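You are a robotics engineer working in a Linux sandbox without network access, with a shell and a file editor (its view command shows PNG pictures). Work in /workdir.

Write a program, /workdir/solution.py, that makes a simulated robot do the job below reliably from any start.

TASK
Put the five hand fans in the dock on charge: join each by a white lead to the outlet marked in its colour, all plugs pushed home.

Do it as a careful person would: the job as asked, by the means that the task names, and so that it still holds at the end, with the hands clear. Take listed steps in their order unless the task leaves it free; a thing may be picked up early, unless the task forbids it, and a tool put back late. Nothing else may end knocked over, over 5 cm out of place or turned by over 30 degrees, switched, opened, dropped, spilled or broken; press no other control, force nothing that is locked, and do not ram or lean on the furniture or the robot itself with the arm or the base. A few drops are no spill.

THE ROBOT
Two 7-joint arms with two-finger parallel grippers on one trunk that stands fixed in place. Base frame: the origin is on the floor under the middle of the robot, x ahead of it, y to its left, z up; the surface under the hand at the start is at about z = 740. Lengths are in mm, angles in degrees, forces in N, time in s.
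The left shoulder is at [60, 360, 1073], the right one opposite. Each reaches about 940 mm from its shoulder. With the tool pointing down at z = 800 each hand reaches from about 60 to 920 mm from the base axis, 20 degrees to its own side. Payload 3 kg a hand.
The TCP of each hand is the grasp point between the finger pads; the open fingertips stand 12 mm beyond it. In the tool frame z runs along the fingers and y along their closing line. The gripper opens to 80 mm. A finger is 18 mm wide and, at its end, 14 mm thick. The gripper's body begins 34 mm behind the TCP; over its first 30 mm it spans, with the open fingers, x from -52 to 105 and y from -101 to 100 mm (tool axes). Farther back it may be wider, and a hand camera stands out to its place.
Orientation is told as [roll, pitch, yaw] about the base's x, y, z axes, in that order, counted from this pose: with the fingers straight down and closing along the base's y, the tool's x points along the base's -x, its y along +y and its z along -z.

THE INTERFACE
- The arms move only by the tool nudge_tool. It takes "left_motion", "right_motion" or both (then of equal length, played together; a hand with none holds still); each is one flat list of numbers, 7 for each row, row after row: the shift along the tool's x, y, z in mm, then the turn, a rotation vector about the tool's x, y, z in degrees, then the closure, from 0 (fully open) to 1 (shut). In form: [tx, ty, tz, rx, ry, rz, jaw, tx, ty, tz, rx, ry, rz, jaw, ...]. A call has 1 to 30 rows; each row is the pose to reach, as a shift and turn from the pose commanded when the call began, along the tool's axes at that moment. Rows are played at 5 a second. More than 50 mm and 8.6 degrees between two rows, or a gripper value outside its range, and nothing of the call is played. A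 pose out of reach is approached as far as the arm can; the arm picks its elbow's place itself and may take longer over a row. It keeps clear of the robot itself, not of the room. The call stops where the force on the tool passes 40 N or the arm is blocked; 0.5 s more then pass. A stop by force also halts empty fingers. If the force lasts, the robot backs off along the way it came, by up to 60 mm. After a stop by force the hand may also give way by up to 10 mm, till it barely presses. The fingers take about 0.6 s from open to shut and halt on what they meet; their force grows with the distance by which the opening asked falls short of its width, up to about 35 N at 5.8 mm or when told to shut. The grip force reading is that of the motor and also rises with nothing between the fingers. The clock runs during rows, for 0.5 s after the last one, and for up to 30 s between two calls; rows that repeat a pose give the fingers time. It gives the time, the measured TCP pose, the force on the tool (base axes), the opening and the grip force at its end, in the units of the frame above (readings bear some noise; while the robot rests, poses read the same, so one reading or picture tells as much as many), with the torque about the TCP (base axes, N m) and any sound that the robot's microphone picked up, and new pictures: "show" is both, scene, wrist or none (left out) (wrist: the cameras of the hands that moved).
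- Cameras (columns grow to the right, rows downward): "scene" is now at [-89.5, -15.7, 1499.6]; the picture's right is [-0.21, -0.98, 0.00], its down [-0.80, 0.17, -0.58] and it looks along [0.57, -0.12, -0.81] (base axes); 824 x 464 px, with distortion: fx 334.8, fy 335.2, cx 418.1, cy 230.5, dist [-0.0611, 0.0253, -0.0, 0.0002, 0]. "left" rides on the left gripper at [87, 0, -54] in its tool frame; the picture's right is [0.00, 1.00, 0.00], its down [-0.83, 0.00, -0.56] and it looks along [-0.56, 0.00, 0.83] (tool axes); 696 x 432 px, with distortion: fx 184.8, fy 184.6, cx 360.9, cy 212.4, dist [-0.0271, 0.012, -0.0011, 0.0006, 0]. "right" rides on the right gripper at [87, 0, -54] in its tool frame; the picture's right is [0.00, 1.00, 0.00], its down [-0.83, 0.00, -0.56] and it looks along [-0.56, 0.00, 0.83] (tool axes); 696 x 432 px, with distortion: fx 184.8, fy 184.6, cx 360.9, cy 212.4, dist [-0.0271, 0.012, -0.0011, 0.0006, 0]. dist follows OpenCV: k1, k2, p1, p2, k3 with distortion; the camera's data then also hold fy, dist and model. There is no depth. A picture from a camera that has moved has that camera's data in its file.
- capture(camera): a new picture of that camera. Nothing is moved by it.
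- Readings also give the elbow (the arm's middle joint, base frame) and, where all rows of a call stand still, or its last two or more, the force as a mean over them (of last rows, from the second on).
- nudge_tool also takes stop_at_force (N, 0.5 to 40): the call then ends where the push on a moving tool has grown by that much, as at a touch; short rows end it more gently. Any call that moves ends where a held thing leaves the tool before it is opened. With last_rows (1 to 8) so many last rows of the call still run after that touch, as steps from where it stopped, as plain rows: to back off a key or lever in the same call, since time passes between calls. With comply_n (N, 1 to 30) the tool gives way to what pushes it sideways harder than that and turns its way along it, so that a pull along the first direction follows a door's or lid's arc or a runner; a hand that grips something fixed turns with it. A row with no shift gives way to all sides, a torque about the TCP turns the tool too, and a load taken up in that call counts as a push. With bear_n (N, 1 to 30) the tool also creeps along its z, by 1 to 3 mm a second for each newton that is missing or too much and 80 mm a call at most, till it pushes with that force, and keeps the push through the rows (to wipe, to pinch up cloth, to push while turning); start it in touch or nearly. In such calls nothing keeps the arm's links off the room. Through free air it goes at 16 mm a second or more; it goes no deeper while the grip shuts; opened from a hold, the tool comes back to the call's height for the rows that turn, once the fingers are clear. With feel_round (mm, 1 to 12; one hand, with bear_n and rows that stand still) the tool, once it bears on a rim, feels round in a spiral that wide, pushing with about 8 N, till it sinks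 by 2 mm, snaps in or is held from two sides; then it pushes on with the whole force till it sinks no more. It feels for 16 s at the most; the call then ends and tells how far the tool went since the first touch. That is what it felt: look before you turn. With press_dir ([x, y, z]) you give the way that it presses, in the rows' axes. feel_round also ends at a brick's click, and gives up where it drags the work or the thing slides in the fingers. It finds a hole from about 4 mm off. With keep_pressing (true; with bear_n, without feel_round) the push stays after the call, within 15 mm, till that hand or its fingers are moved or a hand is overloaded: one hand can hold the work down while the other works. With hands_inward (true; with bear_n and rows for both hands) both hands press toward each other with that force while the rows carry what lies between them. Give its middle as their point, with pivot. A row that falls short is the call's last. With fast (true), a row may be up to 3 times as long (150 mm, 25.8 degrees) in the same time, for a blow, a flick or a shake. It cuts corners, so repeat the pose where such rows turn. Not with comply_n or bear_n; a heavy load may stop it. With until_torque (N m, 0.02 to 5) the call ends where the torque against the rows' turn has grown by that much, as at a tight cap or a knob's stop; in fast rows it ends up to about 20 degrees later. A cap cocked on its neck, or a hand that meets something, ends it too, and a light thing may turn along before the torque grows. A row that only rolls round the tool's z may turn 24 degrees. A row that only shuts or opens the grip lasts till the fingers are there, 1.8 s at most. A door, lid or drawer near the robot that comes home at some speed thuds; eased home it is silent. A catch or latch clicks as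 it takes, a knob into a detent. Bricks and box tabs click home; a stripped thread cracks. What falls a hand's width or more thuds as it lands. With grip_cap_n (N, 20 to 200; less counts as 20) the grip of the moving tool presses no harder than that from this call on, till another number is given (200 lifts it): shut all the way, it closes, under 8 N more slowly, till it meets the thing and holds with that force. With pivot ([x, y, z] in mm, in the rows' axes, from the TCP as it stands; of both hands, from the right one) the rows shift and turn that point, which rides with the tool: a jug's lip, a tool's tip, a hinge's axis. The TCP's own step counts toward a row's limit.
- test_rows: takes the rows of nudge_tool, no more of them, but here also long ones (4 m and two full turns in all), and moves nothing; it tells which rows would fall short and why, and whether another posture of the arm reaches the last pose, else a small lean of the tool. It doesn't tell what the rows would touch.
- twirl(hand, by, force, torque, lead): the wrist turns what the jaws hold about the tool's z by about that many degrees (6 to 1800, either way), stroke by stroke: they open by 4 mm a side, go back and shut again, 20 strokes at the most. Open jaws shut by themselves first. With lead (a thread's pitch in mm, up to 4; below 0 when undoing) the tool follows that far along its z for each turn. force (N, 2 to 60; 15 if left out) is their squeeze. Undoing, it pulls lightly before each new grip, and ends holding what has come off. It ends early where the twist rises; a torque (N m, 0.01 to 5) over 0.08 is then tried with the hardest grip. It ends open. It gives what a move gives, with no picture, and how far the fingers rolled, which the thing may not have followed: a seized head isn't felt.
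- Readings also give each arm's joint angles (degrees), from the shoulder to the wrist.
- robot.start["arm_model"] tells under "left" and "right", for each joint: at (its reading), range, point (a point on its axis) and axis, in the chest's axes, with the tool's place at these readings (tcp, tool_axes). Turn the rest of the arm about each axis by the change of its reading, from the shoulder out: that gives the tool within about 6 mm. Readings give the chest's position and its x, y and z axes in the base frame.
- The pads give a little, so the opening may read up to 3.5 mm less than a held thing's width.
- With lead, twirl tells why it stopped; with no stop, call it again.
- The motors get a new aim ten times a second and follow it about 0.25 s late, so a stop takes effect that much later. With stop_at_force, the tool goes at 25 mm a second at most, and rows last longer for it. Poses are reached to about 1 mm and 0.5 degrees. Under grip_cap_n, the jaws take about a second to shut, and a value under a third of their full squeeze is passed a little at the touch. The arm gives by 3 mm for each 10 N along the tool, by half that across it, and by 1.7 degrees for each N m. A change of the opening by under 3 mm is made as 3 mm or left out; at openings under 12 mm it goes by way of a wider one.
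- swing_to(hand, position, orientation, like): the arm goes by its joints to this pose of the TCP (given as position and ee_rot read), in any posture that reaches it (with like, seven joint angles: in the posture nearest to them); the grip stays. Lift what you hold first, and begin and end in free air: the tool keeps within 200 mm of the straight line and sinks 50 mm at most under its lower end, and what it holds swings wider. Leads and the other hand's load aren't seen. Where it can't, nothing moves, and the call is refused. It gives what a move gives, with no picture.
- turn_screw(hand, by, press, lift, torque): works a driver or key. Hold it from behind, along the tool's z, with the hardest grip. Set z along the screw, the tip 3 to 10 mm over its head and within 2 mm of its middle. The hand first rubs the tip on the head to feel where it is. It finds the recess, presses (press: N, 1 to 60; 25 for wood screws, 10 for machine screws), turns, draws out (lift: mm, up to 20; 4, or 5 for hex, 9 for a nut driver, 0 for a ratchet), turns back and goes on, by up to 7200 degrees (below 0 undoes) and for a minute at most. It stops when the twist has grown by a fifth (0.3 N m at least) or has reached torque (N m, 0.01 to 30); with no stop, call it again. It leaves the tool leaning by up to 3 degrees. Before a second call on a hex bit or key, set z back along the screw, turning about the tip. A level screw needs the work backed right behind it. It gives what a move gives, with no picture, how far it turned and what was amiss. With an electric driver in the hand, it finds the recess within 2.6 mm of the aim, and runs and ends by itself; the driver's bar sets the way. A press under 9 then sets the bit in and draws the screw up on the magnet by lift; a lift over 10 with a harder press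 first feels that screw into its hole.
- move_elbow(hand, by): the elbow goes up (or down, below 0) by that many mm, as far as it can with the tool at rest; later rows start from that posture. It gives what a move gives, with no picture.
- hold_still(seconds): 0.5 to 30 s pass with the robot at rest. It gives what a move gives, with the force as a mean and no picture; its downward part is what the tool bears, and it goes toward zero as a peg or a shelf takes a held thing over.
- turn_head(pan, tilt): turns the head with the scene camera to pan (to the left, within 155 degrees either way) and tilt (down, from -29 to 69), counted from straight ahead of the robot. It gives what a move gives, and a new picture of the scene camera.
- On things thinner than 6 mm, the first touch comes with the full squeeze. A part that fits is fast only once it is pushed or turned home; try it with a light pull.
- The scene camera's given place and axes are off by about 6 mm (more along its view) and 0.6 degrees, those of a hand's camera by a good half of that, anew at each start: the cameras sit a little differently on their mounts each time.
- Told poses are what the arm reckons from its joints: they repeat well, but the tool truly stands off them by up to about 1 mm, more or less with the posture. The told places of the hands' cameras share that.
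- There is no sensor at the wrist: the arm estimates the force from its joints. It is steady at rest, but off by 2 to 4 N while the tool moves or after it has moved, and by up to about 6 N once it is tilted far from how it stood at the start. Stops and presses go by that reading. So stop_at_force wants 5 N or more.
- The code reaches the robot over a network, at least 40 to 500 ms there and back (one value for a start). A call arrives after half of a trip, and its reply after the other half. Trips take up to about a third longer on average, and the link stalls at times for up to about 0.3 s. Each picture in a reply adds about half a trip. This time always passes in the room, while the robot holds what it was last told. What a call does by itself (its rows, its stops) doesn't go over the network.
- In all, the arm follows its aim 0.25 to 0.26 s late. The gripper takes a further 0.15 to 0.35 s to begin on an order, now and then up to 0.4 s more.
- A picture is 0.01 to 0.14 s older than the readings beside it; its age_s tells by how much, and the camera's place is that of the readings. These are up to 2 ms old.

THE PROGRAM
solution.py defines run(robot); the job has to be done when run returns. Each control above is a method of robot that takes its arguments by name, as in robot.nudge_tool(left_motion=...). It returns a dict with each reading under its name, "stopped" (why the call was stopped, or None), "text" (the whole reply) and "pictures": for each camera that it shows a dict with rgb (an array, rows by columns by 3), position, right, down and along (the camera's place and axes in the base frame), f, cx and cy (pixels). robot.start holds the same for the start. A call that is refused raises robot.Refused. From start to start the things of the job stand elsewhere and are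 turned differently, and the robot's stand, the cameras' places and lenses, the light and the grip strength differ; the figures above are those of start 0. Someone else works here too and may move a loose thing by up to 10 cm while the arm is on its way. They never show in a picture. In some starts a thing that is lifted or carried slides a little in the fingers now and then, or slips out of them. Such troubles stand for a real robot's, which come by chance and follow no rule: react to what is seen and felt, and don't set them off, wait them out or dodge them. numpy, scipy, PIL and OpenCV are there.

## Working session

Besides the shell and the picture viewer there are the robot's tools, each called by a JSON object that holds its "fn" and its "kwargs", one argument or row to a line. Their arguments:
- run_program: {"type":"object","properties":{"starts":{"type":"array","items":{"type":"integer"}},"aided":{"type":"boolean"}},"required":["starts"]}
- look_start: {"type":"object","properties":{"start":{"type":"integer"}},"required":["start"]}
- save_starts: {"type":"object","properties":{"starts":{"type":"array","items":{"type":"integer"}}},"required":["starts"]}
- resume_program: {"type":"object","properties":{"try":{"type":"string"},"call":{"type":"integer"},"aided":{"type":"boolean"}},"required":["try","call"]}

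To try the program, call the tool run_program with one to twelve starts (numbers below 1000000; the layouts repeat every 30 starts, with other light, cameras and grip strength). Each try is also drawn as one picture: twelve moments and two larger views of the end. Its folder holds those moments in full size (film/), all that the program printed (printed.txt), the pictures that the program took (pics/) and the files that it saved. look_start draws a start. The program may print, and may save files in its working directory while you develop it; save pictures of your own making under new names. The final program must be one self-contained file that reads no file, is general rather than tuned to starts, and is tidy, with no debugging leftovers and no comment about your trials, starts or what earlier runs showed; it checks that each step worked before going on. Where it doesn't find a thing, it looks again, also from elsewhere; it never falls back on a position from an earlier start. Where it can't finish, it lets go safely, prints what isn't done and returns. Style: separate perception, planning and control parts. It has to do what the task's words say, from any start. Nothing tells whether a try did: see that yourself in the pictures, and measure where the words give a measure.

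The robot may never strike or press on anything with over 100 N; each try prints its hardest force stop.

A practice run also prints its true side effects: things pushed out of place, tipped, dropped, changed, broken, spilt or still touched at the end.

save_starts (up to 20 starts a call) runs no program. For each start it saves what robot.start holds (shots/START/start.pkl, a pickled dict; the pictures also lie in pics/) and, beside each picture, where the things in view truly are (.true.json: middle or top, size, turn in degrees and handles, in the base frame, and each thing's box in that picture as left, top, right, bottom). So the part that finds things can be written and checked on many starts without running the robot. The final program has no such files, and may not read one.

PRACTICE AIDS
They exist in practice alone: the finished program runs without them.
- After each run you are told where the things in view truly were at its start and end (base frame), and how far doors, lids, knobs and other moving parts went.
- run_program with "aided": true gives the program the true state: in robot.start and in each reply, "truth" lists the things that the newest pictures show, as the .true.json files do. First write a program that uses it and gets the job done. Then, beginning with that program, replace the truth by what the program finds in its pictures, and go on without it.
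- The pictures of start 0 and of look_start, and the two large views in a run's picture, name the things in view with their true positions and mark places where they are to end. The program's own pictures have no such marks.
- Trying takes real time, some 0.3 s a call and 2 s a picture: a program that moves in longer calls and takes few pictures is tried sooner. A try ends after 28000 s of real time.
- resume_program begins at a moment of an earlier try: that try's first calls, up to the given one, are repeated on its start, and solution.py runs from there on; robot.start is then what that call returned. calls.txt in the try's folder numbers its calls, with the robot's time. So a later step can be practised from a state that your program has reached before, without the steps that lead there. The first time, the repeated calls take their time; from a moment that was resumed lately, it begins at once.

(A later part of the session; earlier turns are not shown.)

```bash
cd /workdir; wc -l src/*.py; cat src/h_job.py
```

```text
   149 src/a_base.py
    82 src/b_view.py
   166 src/c_dock.py
   208 src/d_plug.py
   249 src/e_table.py
    90 src/e_trail.py
   398 src/f_plan.py
   163 src/g_ctl.py
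   624 src/h_job.py
  2129 total
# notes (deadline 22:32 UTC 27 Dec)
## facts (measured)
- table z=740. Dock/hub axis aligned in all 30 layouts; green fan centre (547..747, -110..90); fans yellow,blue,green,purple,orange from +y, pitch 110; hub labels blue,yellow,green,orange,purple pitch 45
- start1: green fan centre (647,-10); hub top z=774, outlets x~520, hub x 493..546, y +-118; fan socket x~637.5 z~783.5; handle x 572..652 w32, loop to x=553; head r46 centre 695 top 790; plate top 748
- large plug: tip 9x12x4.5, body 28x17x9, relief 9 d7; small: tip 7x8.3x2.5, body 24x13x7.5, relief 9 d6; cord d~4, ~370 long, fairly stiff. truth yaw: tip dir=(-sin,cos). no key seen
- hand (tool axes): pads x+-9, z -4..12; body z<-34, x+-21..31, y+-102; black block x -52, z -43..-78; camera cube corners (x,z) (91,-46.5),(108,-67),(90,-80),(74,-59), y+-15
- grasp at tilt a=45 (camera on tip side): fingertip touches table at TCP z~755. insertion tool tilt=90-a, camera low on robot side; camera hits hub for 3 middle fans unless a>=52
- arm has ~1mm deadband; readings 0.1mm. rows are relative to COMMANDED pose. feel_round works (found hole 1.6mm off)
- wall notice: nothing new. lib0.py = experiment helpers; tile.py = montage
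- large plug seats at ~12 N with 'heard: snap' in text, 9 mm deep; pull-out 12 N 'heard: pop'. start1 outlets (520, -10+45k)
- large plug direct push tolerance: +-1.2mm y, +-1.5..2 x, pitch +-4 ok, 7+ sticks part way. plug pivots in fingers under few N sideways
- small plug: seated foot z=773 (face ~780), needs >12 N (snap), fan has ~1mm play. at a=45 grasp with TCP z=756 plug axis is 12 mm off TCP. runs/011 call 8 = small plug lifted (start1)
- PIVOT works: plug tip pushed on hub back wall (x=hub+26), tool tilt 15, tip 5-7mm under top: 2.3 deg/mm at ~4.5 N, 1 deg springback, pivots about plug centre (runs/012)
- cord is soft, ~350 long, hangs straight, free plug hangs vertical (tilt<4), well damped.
## mid-air two-handed grasp TRIED AND DROPPED (block pushes cord, plug swings, low contrast)
## PLAN (single arm per plug, lead by lead, small plug first)
 calibrate wrist cams on hub labels/rims (multi view); survey from above; pair plugs by orientation-lifted Dijkstra + memory;
 tilted grasp a=45 if collision-free else RELAY (vertical grasp, lay in clear spot, regrasp); topple on-edge plugs with finger sweep; pivot on hub wall for 3 middle fans (a>=57);
 measure in hand; insert (direct, then feel_round, wiggle), 'snap' = ok, push on to ~20 N; watch 'pop'. Middle lead first (hand body hits hub plugs). lib1.py = two-arm motion helper (Two, ori)


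# ============================================================================
# The job
# ============================================================================

TABLE_GUESS = 740.0
PARKING = vec(400, 560, 1060)
# (yaw, tilt, the camera's place in the dock's frame) for the left hand; mirrored for the right.
CALIBRATION_VIEWS = [(0, -34, (0, 0, 190)), (0, 10, (-10, 60, 170)), (0, 45, (-110, 0, 125)),
                     (-55, 0, (-50, 85, 160)), (-110, -15, (10, 70, 175))]
SURVEY_PLACES = [(-45, -130, 215), (-120, -20, 200), (-45, 90, 215), (-120, 200, 200), (-30, 310, 205)]
FAR_SURVEY_PLACE = (-100, 440, 200)
# The camera's place and the tool's tilt.
DOCK_VIEWS = [(-90, -100, 175, 10), (10, -60, 230, -15), (-60, 0, 195, 0), (10, 60, 230, -15), (-90, 100, 175, 10)]
LOOSE_OPENING = 10.0        # hides little of a picture and still can't shut on a cord
SURVEY_REACH = 130.0        # how far past the robot's middle a hand's camera goes
ROUNDS = 2
STEPS_PER_PLUG = 14
PUSH_FORCE = 28.0
# Where, as (x, y) in the dock's frame, a plug is tried that misses its hole. Its tip strays most along x.
SEARCH_PATTERN = [(0, 0), (-1.8, 0), (1.8, 0), (0, 1.3), (0, -1.3), (-3.5, 0), (3.5, 0), (-1.8, -1.3), (1.8, 1.3),
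                  (-1.8, 1.3), (1.8, -1.3), (-5.2, 0), (5.2, 0)]
ENTERED = 2.0               # from this depth on a plug sticks in its hole, and pulling it out would lift a fan


class Job:
    def __init__(self, robot):
        self.robot = robot
        self.arms = {hand: Arm(robot, hand) for hand in SIDE}
        self.working = None             # the arm that is over the table
        self.rough_dock = None          # the dock's frame as the head's camera has it
        self.leads = []                 # the unfinished leads as last seen
        self.lead = None                # the one of them that is being worked on
        self.seated = set()             # (shape, fan) of each plug that is home
        self.begin_plug()
        self.taken_at = None            # the station at which the plug in the fingers was picked up
        self.way_back = []              # stations that lead back toward it with the cord clear of the dock

    def begin_plug(self):
        self.setbacks = self.scrapes_in_a_row = 0
        self.tried_places = []          # (point, radius) where a plug has been laid down
        self.tried_grasps = []          # where the cord has been reached for

    # ---- arms

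    def park(self, arm):
        arm.withdraw(PARKING * (1, arm.side, 1))

    def take_over(self, hand):
        """Get the other arm out of the way, and this one ready over the table."""
        arm = self.arms[hand]
        if self.working not in (None, arm):
            self.park(self.working)
        elif self.working is arm:
            along = np.clip(arm.side * arm.dock.frame.local(arm.station.p)[1], 0, 300)
            arm.withdraw(arm.dock.frame.apply((-80, arm.side * along, 220)))
        self.working = arm
        return arm

    def route(self, arm, goal):
        """Stations that lead up, over everything, and to the place above goal."""
        height = (arm.dock.table if arm.dock else TABLE_GUESS) + TRAVEL_HEIGHT
        rise = [arm.station.at_height(height)] if arm.station.p[2] < height - 25 else []
        return rise + [goal if goal.p[2] > height - 25 else goal.at_height(height)]

    def look_from(self, arm, station):
        arm.move(*self.route(arm, station), station)
        return arm.look()

    # ---- the dock

    def find_dock(self):
        best = (None, 0.0)
        for pan, tilt in ((0, 54), (-18, 50), (18, 50), (0, 40)):
            view = View(self.robot.turn_head(pan=pan, tilt=tilt)["pictures"]["scene"])
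            best = max(best, locate_dock(view, TABLE_GUESS), key=lambda found: found[1])
            if best[1] > 2.7:
                break
        return best[0]

    def measure_dock(self, arm):
        rough = self.rough_dock
        for attempt in range(3):
            frame, views = rough.nudged(vec(-15 * attempt, 20 * attempt * arm.side, 0, 0, 0, 0)), []
            for yaw, tilt, place in CALIBRATION_VIEWS:
                place = frame.apply(vec(*place) * (1, arm.side, 1))
                views.append(self.look_from(arm, camera_station(place, heading(frame.R[:, 0]) + yaw * arm.side, tilt)))
                if len(views) == 1:
                    rough, _ = locate_labels(views[0], rough)
                    frame = frame if attempt else rough
            result = calibrate(views, rough)
            if result:
                arm.mount, arm.dock = result
                debug("dock", arm.hand, arm.mount, arm.dock.frame.p, arm.dock.yaw, arm.dock.outlet_of_fan)  #DBG
                return
        raise Setback("the dock could not be measured")

    def check_dock(self):
        """Strike off the plugs that no longer stand in their holes."""
        arm = self.take_over(self.working.hand)
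        views = self.dock_views(arm, arm.dock.frame.p)
        debug("final", views[-1].no)  #DBG
        for shape, fan in [key for key in self.seated if gone_from(views, key[0], self.hole(arm, *key))]:
            print(f"The {shape.name} plug of fan {fan + 1} from the left has come out.")
            self.seated.remove((shape, fan))
            if shape is LARGE:
                self.leads.append(Lead(socket=arm.dock.sockets[fan]))

    def hole(self, arm, shape, fan):
        return arm.dock.sockets[fan] if shape is SMALL else arm.dock.outlets[arm.dock.outlet_of_fan[fan]]

    # ---- the table

    def survey_views(self, arm, places):
        arm.opening = LOOSE_OPENING
        farthest = -SURVEY_REACH - arm.side * arm.dock.frame.p[1]
        places = [arm.dock.frame.apply((x, max(y, farthest) * arm.side, z)) for x, y, z in places]
        if np.linalg.norm(places[-1] - arm.station.p) < np.linalg.norm(places[0] - arm.station.p):
            places.reverse()
        return [self.look_from(arm, camera_station(place, arm.dock.yaw)) for place in places]

    def dock_views(self, arm, place):
        """Pictures of the dock, from above and from the front, round this place in its row."""
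        arm.opening = LOOSE_OPENING
        middle = arm.side * max(arm.side * arm.dock.frame.local(place)[1], -60 - arm.side * arm.dock.frame.p[1])
        return [self.look_from(arm, camera_station(arm.dock.frame.apply((x, middle + y, z)), arm.dock.yaw, tilt))
                for x, y, z, tilt in DOCK_VIEWS]

    def take_stock(self, arm, views):
        """Find the plugs in these pictures of the table and regroup the leads."""
        survey = Survey(views, arm.dock, obstacles(arm.dock, [self.hole(arm, *key) for key in self.seated]))
        debug_survey(arm, survey)  #DBG
< truncated lines 202-398 >
..., shape, hole):
        """A grasp on the cord near this plug, a resting place and the way there, all in reach; or None."""
        plug, cord, evidence = self.cord_of(arm, survey, shape)
        debug("cord", arm.dock.frame.local(cord[::6]).round().tolist(), evidence.mean())  #DBG
        relief = Relief(survey, self.leads, plug, with_own_cord=False)
        avoid = self.tried_places + [(other.pose.p, 55.0) for other in {plug, *survey.plugs}]
        grasps = cord_grasps(arm.hand, cord, evidence, Relief(survey, self.leads))
        grasps = [g for g in grasps if all(np.linalg.norm(g.station.p - p) > 12 for p in self.tried_grasps)]
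        near = [g for g in grasps if g.slack <= 60 + 10 * self.setbacks]
        for grasp in near[:40:8] or [g for g in grasps if g.slack <= 100][:40:8]:
            k = int(grasp.slack / CORD_STEP)
            for _, place in resting_places(arm.hand, plug, self.lead, relief, (arm.dock.edge + 45, -65), hole, avoid,
                                           CORD_LENGTH - 60 - grasp.slack)[:12]:
                way = hauling_way(arm.hand, grasp, plug, cord[k] - cord[k - 2], place, relief, self.lead.socket)
                if way and arm.can_follow(*self.route(arm, grasp.station), grasp.station, *way):
                    return grasp, place, way
        return None

    def haul(self, arm, survey, shape, hole):
        """Lift a plug that can't be seen or got at by its cord, and lay it down in the open."""
        plan = self.plan_haul(arm, survey, shape, hole)
        if not plan:
            return False
        grasp, place, way = plan
        debug("haul", grasp.slack, grasp.cost, grasp.station.p, grasp.station.yaw, place.p, heading(-place.R[:, 0]))  #DBG
        self.tried_grasps.append(grasp.station.p)
        arm.opening = grasp.opening
        arm.go(*self.route(arm, grasp.station), grasp.station.shifted(45 * UP), step=32)
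        self.touch_down(arm, arm.close_in(grasp.station, (16,)), 2.0)
        width = arm.shut(gently=True)
        debug("grip", width)  #DBG
        if not 1.0 < width < 7.5:
            raise Setback("the fingers missed the cord")
        self.tried_places.append((place.p, 30.0))
        self.scrapes_in_a_row = 0
        arm.move(*way, step=5, stop_at_force=8.0)
        debug_after(self, arm)  #DBG
        self.let_go(arm)
        return True

    def pick(self, arm, survey, plug, hole):
        """Get the plug into the leaning grasp and return it in tool axes; or, where that can't be done yet, move it
        or a plug that is in its way, and return None."""
        relief = Relief(survey, self.leads, plug)
        grasp = leaning_grasp(arm.hand, plug, relief)
        if grasp and self.can_insert(arm, self.route(arm, grasp.station), grasp.station, hole):
            return self.take(arm, *self.approach(arm, plug, grasp.station, grasp.opening))
        may_scrape = self.scrapes_in_a_row < 3 and not plug.on_edge
        plan = self.plan_carry(arm, survey, self.lead, plug, hole, CLEAN, [])
        if not plan and (may_scrape and self.scrape(arm, plug, relief) or self.clear_away(arm, survey, plug, hole)
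                         or self.haul(arm, survey, plug.shape, hole)):
            return None
        plan = plan or self.plan_carry(arm, survey, self.lead, plug, hole, np.inf, [])
        if not plan:
            raise Setback(f"the {plug.shape.name} plug can't be got at")
        relief = Relief(survey, self.leads, plug, with_own_cord=False)
        self.carry(arm, self.lead, plug, *plan)
        if faces_tip(arm.station, plug) and self.can_insert(arm, [], leaning_station(arm.hand, plug, relief.table), hole):
            return self.regrasp(arm, plug, relief)
        self.let_go(arm)
        return None

    def clear_away(self, arm, survey, plug, hole):
        """Carry off a plug that keeps the fingers from this one, if there is one that can be taken."""
        for lead, other in [(lead, other) for lead in self.leads for other in lead.plugs if other is not plug]:
            if np.linalg.norm(other.pose.p - plug.pose.p) > 65:
                continue
            grasps = upright_grasps(arm.hand, plug, Relief(survey, self.leads, plug).without([other]))
            plan = any(grasp.cost < CLEAN + 4 for grasp in grasps) and self.plan_carry(
                arm, survey, lead, other, hole if lead is self.lead else None, CLEAN, [(plug.pose.p, 85.0)] * 2)
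            if plan:
                self.carry(arm, lead, other, *plan)
                self.let_go(arm)
                return True
        return False

    # ---- plugging in

    def check_hold(self, arm, view, held):
        if arm.width < 5:
            raise Setback(f"the {held.shape.name} plug slipped out of the fingers")
        seen = plug_in_fingers(view, Plug(held.shape, arm.pose @ held.pose))
        debug_plug("held", view, seen)  #DBG
        pose = arm.pose.inverse() @ seen.pose
        debug("held change", held.pose.local(pose.p), rotvec_of(held.pose.R.T @ pose.R), arm.width)  #DBG
        return Plug(held.shape, pose) if seen.score > 0.3 else held

    def check_hole(self, arm, view, shape, hole):
        """The hole, moved sideways to where the picture that shows the held plug has it."""
        frame = Pose(hole, arm.dock.frame.R)
        aside = find_middle(view, frame, (-22, 6), 20.0)
        debug("hole", aside)  #DBG
        return frame.apply((0, aside, 0)) if abs(aside) < 2.6 else hole

    def push(self, arm, target, mouth):
        """Push straight down from target, firmly. Returns how far the hand then is below mouth."""
        arm.move(target.at_height(mouth.p[2] - 20), step=1.3, stop_at_force=max(PUSH_FORCE - max(arm.force[2], 0), 6))
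        debug("push", arm.pose.p - mouth.p, arm.force, arm.snapped, arm.width)  #DBG
        depth = mouth.p[2] - arm.pose.p[2]
        if arm.force[2] > 10:
            arm.move(arm.station.shifted(0.25 * arm.force[2] * UP), step=2)
        return depth

    def work_home(self, arm, held, hole):
        """Drive home a plug that sticks part way: let it right itself in its hole, take it anew and push again."""
        shape = held.shape
        for forward, depth in ((4, 3), (7, 4), (1, 4), (4, 5)):
            mouth = insertion_station(hole + forward * arm.dock.frame.R[:, 0], held, arm.dock, 0, INSERTION_TILT[shape])
            arm.open(shape.body[1] + 5)
            arm.go(mouth.shifted(-depth * UP), step=2, rest=2)
            v = arm.look(); debug("loose", v.no, [(x['centre'], x['tilt']) for x in v.truth if 'plug' in x['name'] and np.linalg.norm(x['centre'] - hole) < 30])  #DBG
            if abs(arm.shut() - shape.body[1] + 0.7) > 1.5:
                break
            self.push(arm, arm.station, mouth)
            if arm.snapped:
                break

    def sweep(self, arm, mouth, side):
        """Brush a cord off the hole with the held plug's tip, coming from this side."""
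        start, end = mouth.shifted(13 * side + 1.5 * UP), mouth.shifted(-6 * side + 1.5 * UP)
        arm.go(start.shifted(9 * UP), step=4)
        debug("sweep", side)  #DBG
        if self.lower(arm, start) < 1.2:
            arm.move(end, step=2, stop_at_force=6.0)

    def transfer(self, arm, survey, held, hole):
        """Bring the held plug upright over its hole."""
        start, over = arm.station, insertion_station(hole, held, arm.dock, 70)
        near = replace(over, tilt=25.0).shifted(10 * UP)
        landing = landing_place(Relief(survey, self.leads).without(self.lead.plugs, self.lead.cord), hole)
        ways = transfer_ways(start, near, self.lead, arm.dock, landing)
        way = next((way for way in ways if arm.can_follow(*way, near)), ways[-1])
        debug("transfer", [w is way for w in ways].index(True), len(ways), arm.dock.frame.local(landing))  #DBG
        if held.shape is SMALL and way is not ways[-1]:
            yaw = arm.dock.yaw
            self.lead.large = Plug(LARGE, lying(LARGE, landing + 35 * direction(yaw), yaw + 180, arm.dock.table), 0.5)
        arm.go(start.shifted(25 * UP + 6 * unit(over.p - start.p)), step=10, rest=0)
        back = way[:-3:-1]  #DBG
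        for part in ([way[:3], way[3:9], way[9:10], way[10:11]] if len(way) > 9 else []):  #DBG
            arm.move(*part, step=16, rest=0); debug_scene(self)  #DBG
        way = way[11:] if len(way) > 9 else way  #DBG
        if arm.move(*way, near, step=16 if held.shape is SMALL else 28, rest=0) not in (None, OUT_OF_REACH):
            raise Setback(f"the {held.shape.name} plug didn't get to its hole")
        self.way_back = [near, *way[:-3:-1]]
        self.way_back = [near, *back]  #DBG
        clear = over.shifted(vec(-62, 0, 5))
        arm.ease_wrist(over, over.shifted(-100 * UP), clear, clear.shifted(100 * UP))

    def plug_in(self, arm, held, hole):
        shape, dock = held.shape, arm.dock
        view = arm.look()
        held, hole = self.check_hold(arm, view, held), self.check_hole(arm, view, shape, hole)
        forced = -10 if shape is SMALL else (-10, 9)[len(self.seated) % 4 > 1]  #DBG

        def mouth(x, y):
            return insertion_station(hole + dock.frame.R @ (x, y, 0), held, dock, 0, INSERTION_TILT[shape] + forced)
        forward, left = dock.frame.R[:, 0], dock.frame.R[:, 1]
        misses, sides = list(SEARCH_PATTERN), [left, -left, -forward]
        arm.close_in(mouth(0, 0), (22, 9))
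        arm.snapped = False
        while misses:
            target = arm.close_in(mouth(*misses[0]), (4, 2.5))
            debug("aim", misses[0], arm.pose.p - mouth(0, 0).p)  #DBG
            depth = self.push(arm, target, mouth(*misses[0]))
            if not arm.snapped and depth > ENTERED:
                seen = self.check_hold(arm, arm.look(), held)
                debug("seen depth", hole[2] - arm.pose.apply(seen.pose.p + seen.axis * shape.length / 2)[2])  #DBG
                self.work_home(arm, held, hole)
                break
            if arm.snapped:
                if depth < shape.tip[0] - 1.5:
                    self.push(arm, arm.station, mouth(*misses[0]))
                break
            arm.go(arm.station.shifted((max(depth, 0) + 4) * UP), step=3, rest=0)
            if depth < -2 and sides:
                self.sweep(arm, mouth(0, 0), sides.pop(0))
            else:
                misses.pop(0)
        if not arm.snapped:
            debug_after(self, arm)  #DBG
            raise Setback(f"the {shape.name} plug didn't go into its hole")
        self.let_go(arm)
        arm.move(arm.station.shifted(-60 * arm.aim.R[:, 2] + 10 * UP), step=20, rest=0)
        debug_after(self, arm)  #DBG

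    # ---- one fan

    def recover(self, arm):
        """Lay back what the fingers hold, and get clear."""
        if self.taken_at and arm.width > 5:
            if self.way_back:
                arm.move(arm.station.at_height(self.way_back[0].p[2]), *self.way_back, step=20, rest=0)
            arm.move(*self.route(arm, self.taken_at), self.taken_at.shifted(14 * UP), step=20)
            self.touch_down(arm, self.taken_at, 1.0)
        self.let_go(arm)

    def advance(self, arm, fan, shape, failures):
        """Look at the table and do the next thing that brings this fan's plug nearer to its hole."""
        survey, hole = self.survey(arm), self.hole(arm, shape, fan)
        plug = self.lead.plug(shape)
        if failures >= (3 if plug else 1) and self.haul(arm, survey, shape, hole):
            return
        if not plug:
            raise Setback(f"the {shape.name} plug isn't in sight")
        held = self.pick(arm, survey, plug, hole)
        if held:
            self.transfer(arm, survey, held, hole)
            self.plug_in(arm, held, hole)
            self.seated.add((shape, fan))

    def hand_for(self, fan, shape, other):
        """The hand on the side of the plug or its fan, or else the other one."""
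        plug, dock = self.lead.plug(shape), self.working.dock
        offset = dock.frame.local(plug.pose.p)[1] if plug else 0.0
        side = offset if abs(offset) > 190 else ROW[fan] or (-plug.axis[1] if plug and shape is SMALL else self.working.side)
        other = other and (not plug or abs(plug.pose.p[1]) < 260)
        return "left" if (side > 0) != other else "right"

    def seat(self, fan, shape):
        self.begin_plug()
        in_a_row = 0
        for _ in range(STEPS_PER_PLUG):
            try:
                arm = self.take_over(self.hand_for(fan, shape, self.setbacks % 5 > 2))
                self.advance(arm, fan, shape, in_a_row)
                in_a_row = 0
            except Setback as setback:
                print(f"Trying again: {setback}.")
                self.recover(self.working)
                self.setbacks, in_a_row = self.setbacks + 1, in_a_row + 1
            if (shape, fan) in self.seated:
                return True
            if in_a_row == 6:
                break
        return False

    def connect(self, fan):
        dock = self.working.dock
        if (SMALL, fan) in self.seated:
            self.lead = min((lead for lead in self.leads if lead.socket is not None),
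                            key=lambda lead: np.linalg.norm(lead.socket - dock.sockets[fan]))
        else:
            free = [lead for lead in self.leads if lead.socket is None]
            if not free:
                return
            self.lead = lead_for(fan, self.lacking(SMALL), free, dock)
            if not self.seat(fan, SMALL):
                return
            self.lead.small, self.lead.cord, self.lead.socket = None, None, dock.sockets[fan]
        if self.seat(fan, LARGE):
            self.leads.remove(self.lead)

    # ---- all fans

    def lacking(self, shape):
        return [fan for fan in range(len(ROW)) if (shape, fan) not in self.seated]

    def work(self):
        for arm in self.arms.values():
            self.park(arm)
        self.rough_dock = self.find_dock()
        for _ in range(ROUNDS):
            fans = self.lacking(LARGE)
            if not fans:
                break
            self.overview()
            while fans:
                fan = next_fan(fans, self.working.dock)
                debug("FAN", fan, self.working.dock.edge)  #DBG
                self.connect(fan)
                fans.remove(fan)
            self.check_dock()

    def finish(self):
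        """Get the hands clear and tell what is left undone."""
        if self.working:
            if self.working.width < LOOSE_OPENING - 2 or self.taken_at:
                self.recover(self.working)
            with contextlib.suppress(Setback):
                self.park(self.working)
        for shape in (SMALL, LARGE):
            for fan in self.lacking(shape):
                print(f"Not done: the {shape.name} plug for fan {fan + 1} from the left isn't home.")
        _print("seated", len(self.seated), "setbacks", _D["n"])  #DBG


def run(robot):
    job = Job(robot)
    try:
        job.work()
    except Setback as setback:
        print(f"Stopping: {setback}.")
    finally:
        job.finish()
        debug_end(robot)  #DBG
```

```bash
cd /workdir; sed -n 120,325p src/h_job.py
```

```text
            places.reverse()
        return [self.look_from(arm, camera_station(place, arm.dock.yaw)) for place in places]

    def dock_views(self, arm, place):
        """Pictures of the dock, from above and from the front, round this place in its row."""
        arm.opening = LOOSE_OPENING
        middle = arm.side * max(arm.side * arm.dock.frame.local(place)[1], -60 - arm.side * arm.dock.frame.p[1])
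        return [self.look_from(arm, camera_station(arm.dock.frame.apply((x, middle + y, z)), arm.dock.yaw, tilt))
                for x, y, z, tilt in DOCK_VIEWS]

    def take_stock(self, arm, views):
        """Find the plugs in these pictures of the table and regroup the leads."""
        survey = Survey(views, arm.dock, obstacles(arm.dock, [self.hole(arm, *key) for key in self.seated]))
        debug_survey(arm, survey)  #DBG
        self.leads = pair_plugs(survey, self.leads)
        return survey

    def overview(self):
        """Look over the whole table with both hands, each of which first measures the dock."""
        views = []
        for hand in SIDE:
            arm = self.take_over(hand)
            if not arm.dock:
                self.measure_dock(arm)
            views += self.survey_views(arm, SURVEY_PLACES[1:] + [FAR_SURVEY_PLACE] * bool(self.seated))
        edge = self.take_stock(arm, views).front_edge()
        for arm in self.arms.values():
            arm.dock.edge = edge if np.isinf(arm.dock.edge) else arm.dock.edge

    def survey(self, arm):
        """Look over this arm's part of the table, from other places after a setback, and find the lead in hand."""
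        places = np.array(SURVEY_PLACES) + [(0, 0, 0), (-25, 40, 0), (25, -40, 0)][self.setbacks % 3]
        outermost = max([arm.side * arm.dock.frame.local(p.pose.p)[1] for p in self.lead.plugs], default=0)
        if outermost > 340 or self.setbacks > 1:
            places = np.vstack([places, FAR_SURVEY_PLACE])
        survey = self.take_stock(arm, self.survey_views(arm, places))
        same = [lead for lead in self.leads if lead.socket is self.lead.socket]
        if not same:
            self.leads.append(self.lead)
            raise Setback("no lead is in sight")
        self.lead = min(same, key=lambda lead: unlike(lead, self.lead) + 40 * (not lead.small) + 0.01 * sum(
            np.linalg.norm(lead.plugs[0].pose.p - old.pose.p) for old in self.lead.plugs if lead.plugs))
        for lead in self.leads:
            if lead.socket is not None and lead.large:
                lead.lane = find_lane(survey, lead.large, lead.socket)
        debug_leads(self)  #DBG
        return survey

    # ---- handling plugs on the table

    def approach(self, arm, plug, station, opening):
        """Look from above a station and come down close over it. Returns the plug as seen there, and the station
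        moved with it."""
        arm.opening = opening
        arm.go(*self.route(arm, station), station.shifted(45 * UP), step=32)
        view = arm.look()
        seen = plug_at(view, plug)
        debug_plug("close", view, seen)  #DBG
        if not seen:
            raise Setback(f"the {plug.shape.name} plug is no longer where it was")
        return seen, arm.close_in(station.following(plug.pose, seen.pose), (16,))

    def lower(self, arm, station, beyond=0.0):
        """Go down to a station, or a little beyond, till something is felt. Returns the height above the station."""
        for height, step in ((4.0, 4.0), (-beyond, 1.5)):
            if arm.station.p[2] > station.p[2] + height and arm.move(station.shifted(height * UP), step=step,
                                                                     rest=int(height <= 0), stop_at_force=6.0):
                break
        debug("down", arm.pose.p[2] - station.p[2], arm.force)  #DBG
        return arm.pose.p[2] - station.p[2]

    def touch_down(self, arm, station, beyond=0.0):
        """Go down till something is felt, and lift the fingers just enough to open or shut without scraping."""
        self.lower(arm, station, beyond)
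        arm.move(arm.station.shifted(0.8 * UP), rest=0)

    def take(self, arm, plug, station):
        """From just above the leaning grasp, touch the table and shut. Returns the plug in tool axes."""
        gap = self.lower(arm, station, 2.5)
        gap = gap if gap < 1.5 else self.lower(arm, station, 2.5)
        if gap > 2.5:
            raise Setback("the hand met something above the table")
        width = arm.shut()
        debug("grip", width)  #DBG
        if abs(width - plug.shape.body[1] + 0.7) > 0.9:
            raise Setback(f"the fingers didn't shut cleanly on the {plug.shape.name} plug")
        self.taken_at = arm.station
        held = arm.pose.inverse() @ lying(plug.shape, plug.pose.p, arm.station.yaw + 180,
                                          arm.pose.p[2] - fingertip_depth(GRASP_TILT) - max(gap - 0.7, 0))
        return Plug(plug.shape, Pose(held.p * (1, 0, 1), TOOL_DOWN @ turn(0, GRASP_TILT, 0) @ turn(0, 0, 180)))

    def let_go(self, arm):
        """Open a little and draw the fingers back along themselves."""
        self.taken_at, self.way_back = None, []
        arm.open(min(arm.width + 9, FULL_OPENING))
        arm.move(arm.station.shifted(-32 * arm.aim.R[:, 2] + 6 * UP), step=12, rest=0)

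    def can_insert(self, arm, way, grasp, hole):
        """Whether the arm can go this way to a leaning grasp, and on from there to the hole."""
        over = Station(hole + (-10, 0, 90), arm.dock.yaw, 20)
        return arm.can_follow(*way, grasp, *low_way(grasp, over), over)

    def plan_carry(self, arm, survey, lead, plug, hole, limit, avoid):
        """The best grasp under this cost and a resting place, both in reach: (grasp, place, lift), or None."""
        grasps = [g for g in upright_grasps(arm.hand, plug, Relief(survey, self.leads, plug)) if g.cost < limit]
        if not grasps:
            return None
        relief = Relief(survey, self.leads, plug, with_own_cord=False)
        places = resting_places(arm.hand, plug, lead, relief, (arm.dock.edge + 26, 60), hole, self.tried_places + avoid)
        flipped = [g for g in grasps if faces_tip(g.station, plug) != faces_tip(grasps[0].station, plug)]
        places = [place for cost, place in places[:8] if cost < places[0][0] + 40 + 20 * self.setbacks]
        for grasp, place in itertools.product(grasps[:1] + flipped[:1], places):
            start, end = grasp.station, grasp.station.following(plug.pose, place)
            leaning = leaning_station(arm.hand, Plug(plug.shape, place), relief.table)
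            if faces_tip(start, plug) and abs(end.yaw - leaning.yaw) > 90:
                continue
            way = carrying_way(start, end, place.R[:, 0], 30, lead, arm.dock)
            if arm.can_follow(*self.route(arm, start), start, *way, leaning.shifted(40 * UP), leaning):
                hull = np.vstack([hand_points(grasp.opening), box_corners((-33, -9, 0), (33, 9, 14))])
                behind = end.shifted(-RUN_IN * place.R[:, 0])
                swept = np.vstack([a.toward(b, share).pose.apply(hull) for a, b in ((start, behind), (behind, end))
                                   for share in np.linspace(0, 1, 16)])
                return grasp, place, relief.blockage(swept)[1] + 22
        return None

    def carry(self, arm, lead, plug, grasp, place, lift):
        """Take a plug from above and set it down, still in the fingers."""
        debug("carry", plug.shape.name, grasp.cost, grasp.station.p, grasp.station.angles, place.p, heading(-place.R[:, 0]))  #DBG
        seen, start = self.approach(arm, plug, grasp.station, grasp.opening)
        if self.lower(arm, start) > 4.0:
            raise Setback("the fingers met something above the table")
        if arm.shut() < 5:
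            raise Setback(f"the fingers missed the {plug.shape.name} plug")
        debug("grip", arm.width)  #DBG
        self.taken_at = arm.station
        end = arm.station.following(seen.pose, place)
        end = end.at_height(max(end.p[2] + place.p[2] - seen.pose.p[2], arm.dock.table + fingertip_depth(end.tilt)))
        plug.pose = place
        self.tried_places.append((place.p, 30.0))
        self.scrapes_in_a_row = 0
        arm.go(*carrying_way(arm.station, end, plug.axis, lift, lead, arm.dock), step=22, rest=0)
        lead.lane = arm.dock.frame.local(place.p)[1]
        if arm.width < 5:
            raise Setback(f"the {plug.shape.name} plug slipped out of the fingers")
        self.touch_down(arm, end)
        self.taken_at = None

    def regrasp(self, arm, plug, relief):
        """Change from the upright to the leaning grasp, with the loosened fingers keeping the plug in line.

        The hand follows a plug that its cord pushes out of them."""
        station = leaning_station(arm.hand, plug, relief.table)
        arm.open(plug.shape.body[1] + (4 if arm.width > plug.shape.body[1] - 2 else 9))     # room to fall flat
        arm.go(*leaning_over(arm.station, station, relief.table), stop_at_force=14.0)
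        for _ in range(4):
            view = arm.look()
            plug = plug_near(view, plug, arm.dock)
            debug_plug("caged", view, plug)  #DBG
            if not plug or plug.roll > 25:
                break
            along, aside, _ = (leaning_station(arm.hand, plug, relief.table).p - station.p) @ turn(0, 0, station.yaw)
            askew = abs(wrap(heading(-plug.axis) - station.yaw))
            if abs(along) < 6 and abs(aside) < (arm.opening - plug.shape.body[1]) / 2 + 1 and askew < 22:
                station = station.shifted(along * direction(station.yaw))
                if abs(along) > 2:
                    arm.go(station.shifted(2.5 * UP), step=3)
                return self.take(arm, plug, station)
            grasp = leaning_grasp(arm.hand, plug, relief)
            if not grasp or abs(grasp.station.yaw - station.yaw) > 45:
                break
            station = grasp.station
            arm.open(max(grasp.opening, arm.opening))
            arm.go(station.shifted(2.5 * UP), step=5, stop_at_force=14.0)
        self.let_go(arm)
        return None

    def scrape(self, arm, plug, relief):
        """Move a plug sideways with a fingertip, if there is a stroke that helps and is in reach."""
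        for start, shift in scrapes(arm.hand, plug, relief)[:60:6]:
            if arm.can_follow(*self.route(arm, start), start, start.shifted(shift)):
                self.scrapes_in_a_row += 1
                debug("scrape", plug.shape.name, start.p, start.angles, shift)  #DBG
                if self.lower(arm, self.approach(arm, plug, start, 0.0)[1]) > 5.0:
                    raise Setback("the fingers met something above the plug")
                arm.move(arm.station.shifted(shift), step=3, stop_at_force=12.0)
                arm.move(arm.station.shifted(30 * UP - 0.2 * shift), step=12, rest=0)
                plug.pose = plug.pose.shifted(shift)
                return True
        return False

    def cord_of(self, arm, survey, shape):
        """The plug in question, and its cord in space from there on, with the evidence for each point.

        The cord is followed from the other end if the plug isn't in sight."""
        plug, tether, dock = self.lead.plug(shape), self.lead.socket, arm.dock
        if not (self.lead.plugs or tether is not None):
            raise Setback("the lead isn't in sight")
        views = survey.pictures
        if not plug or dock.frame.local(plug.tail)[0] > -45:
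            views = views + self.dock_views(arm, self.lead.plugs[0].tail if self.lead.plugs else tether)
        if plug:
            return plug, *follow_cord(views, dock, plug.tail, -plug.axis, 150)
        start, way = (tether + 33 * UP, UP) if tether is not None else (self.lead.plugs[0].tail, -self.lead.plugs[0].axis)
        cord, evidence = (part[::-1] for part in follow_cord(views, dock, start, way, CORD_LENGTH))
        if any(np.linalg.norm(cord[:30] - self.hole(arm, *key) - 45 * UP, axis=1).min() < 25 for key in self.seated):
            raise Setback(f"the {shape.name} plug's cord can't be told from one that is plugged in")
```

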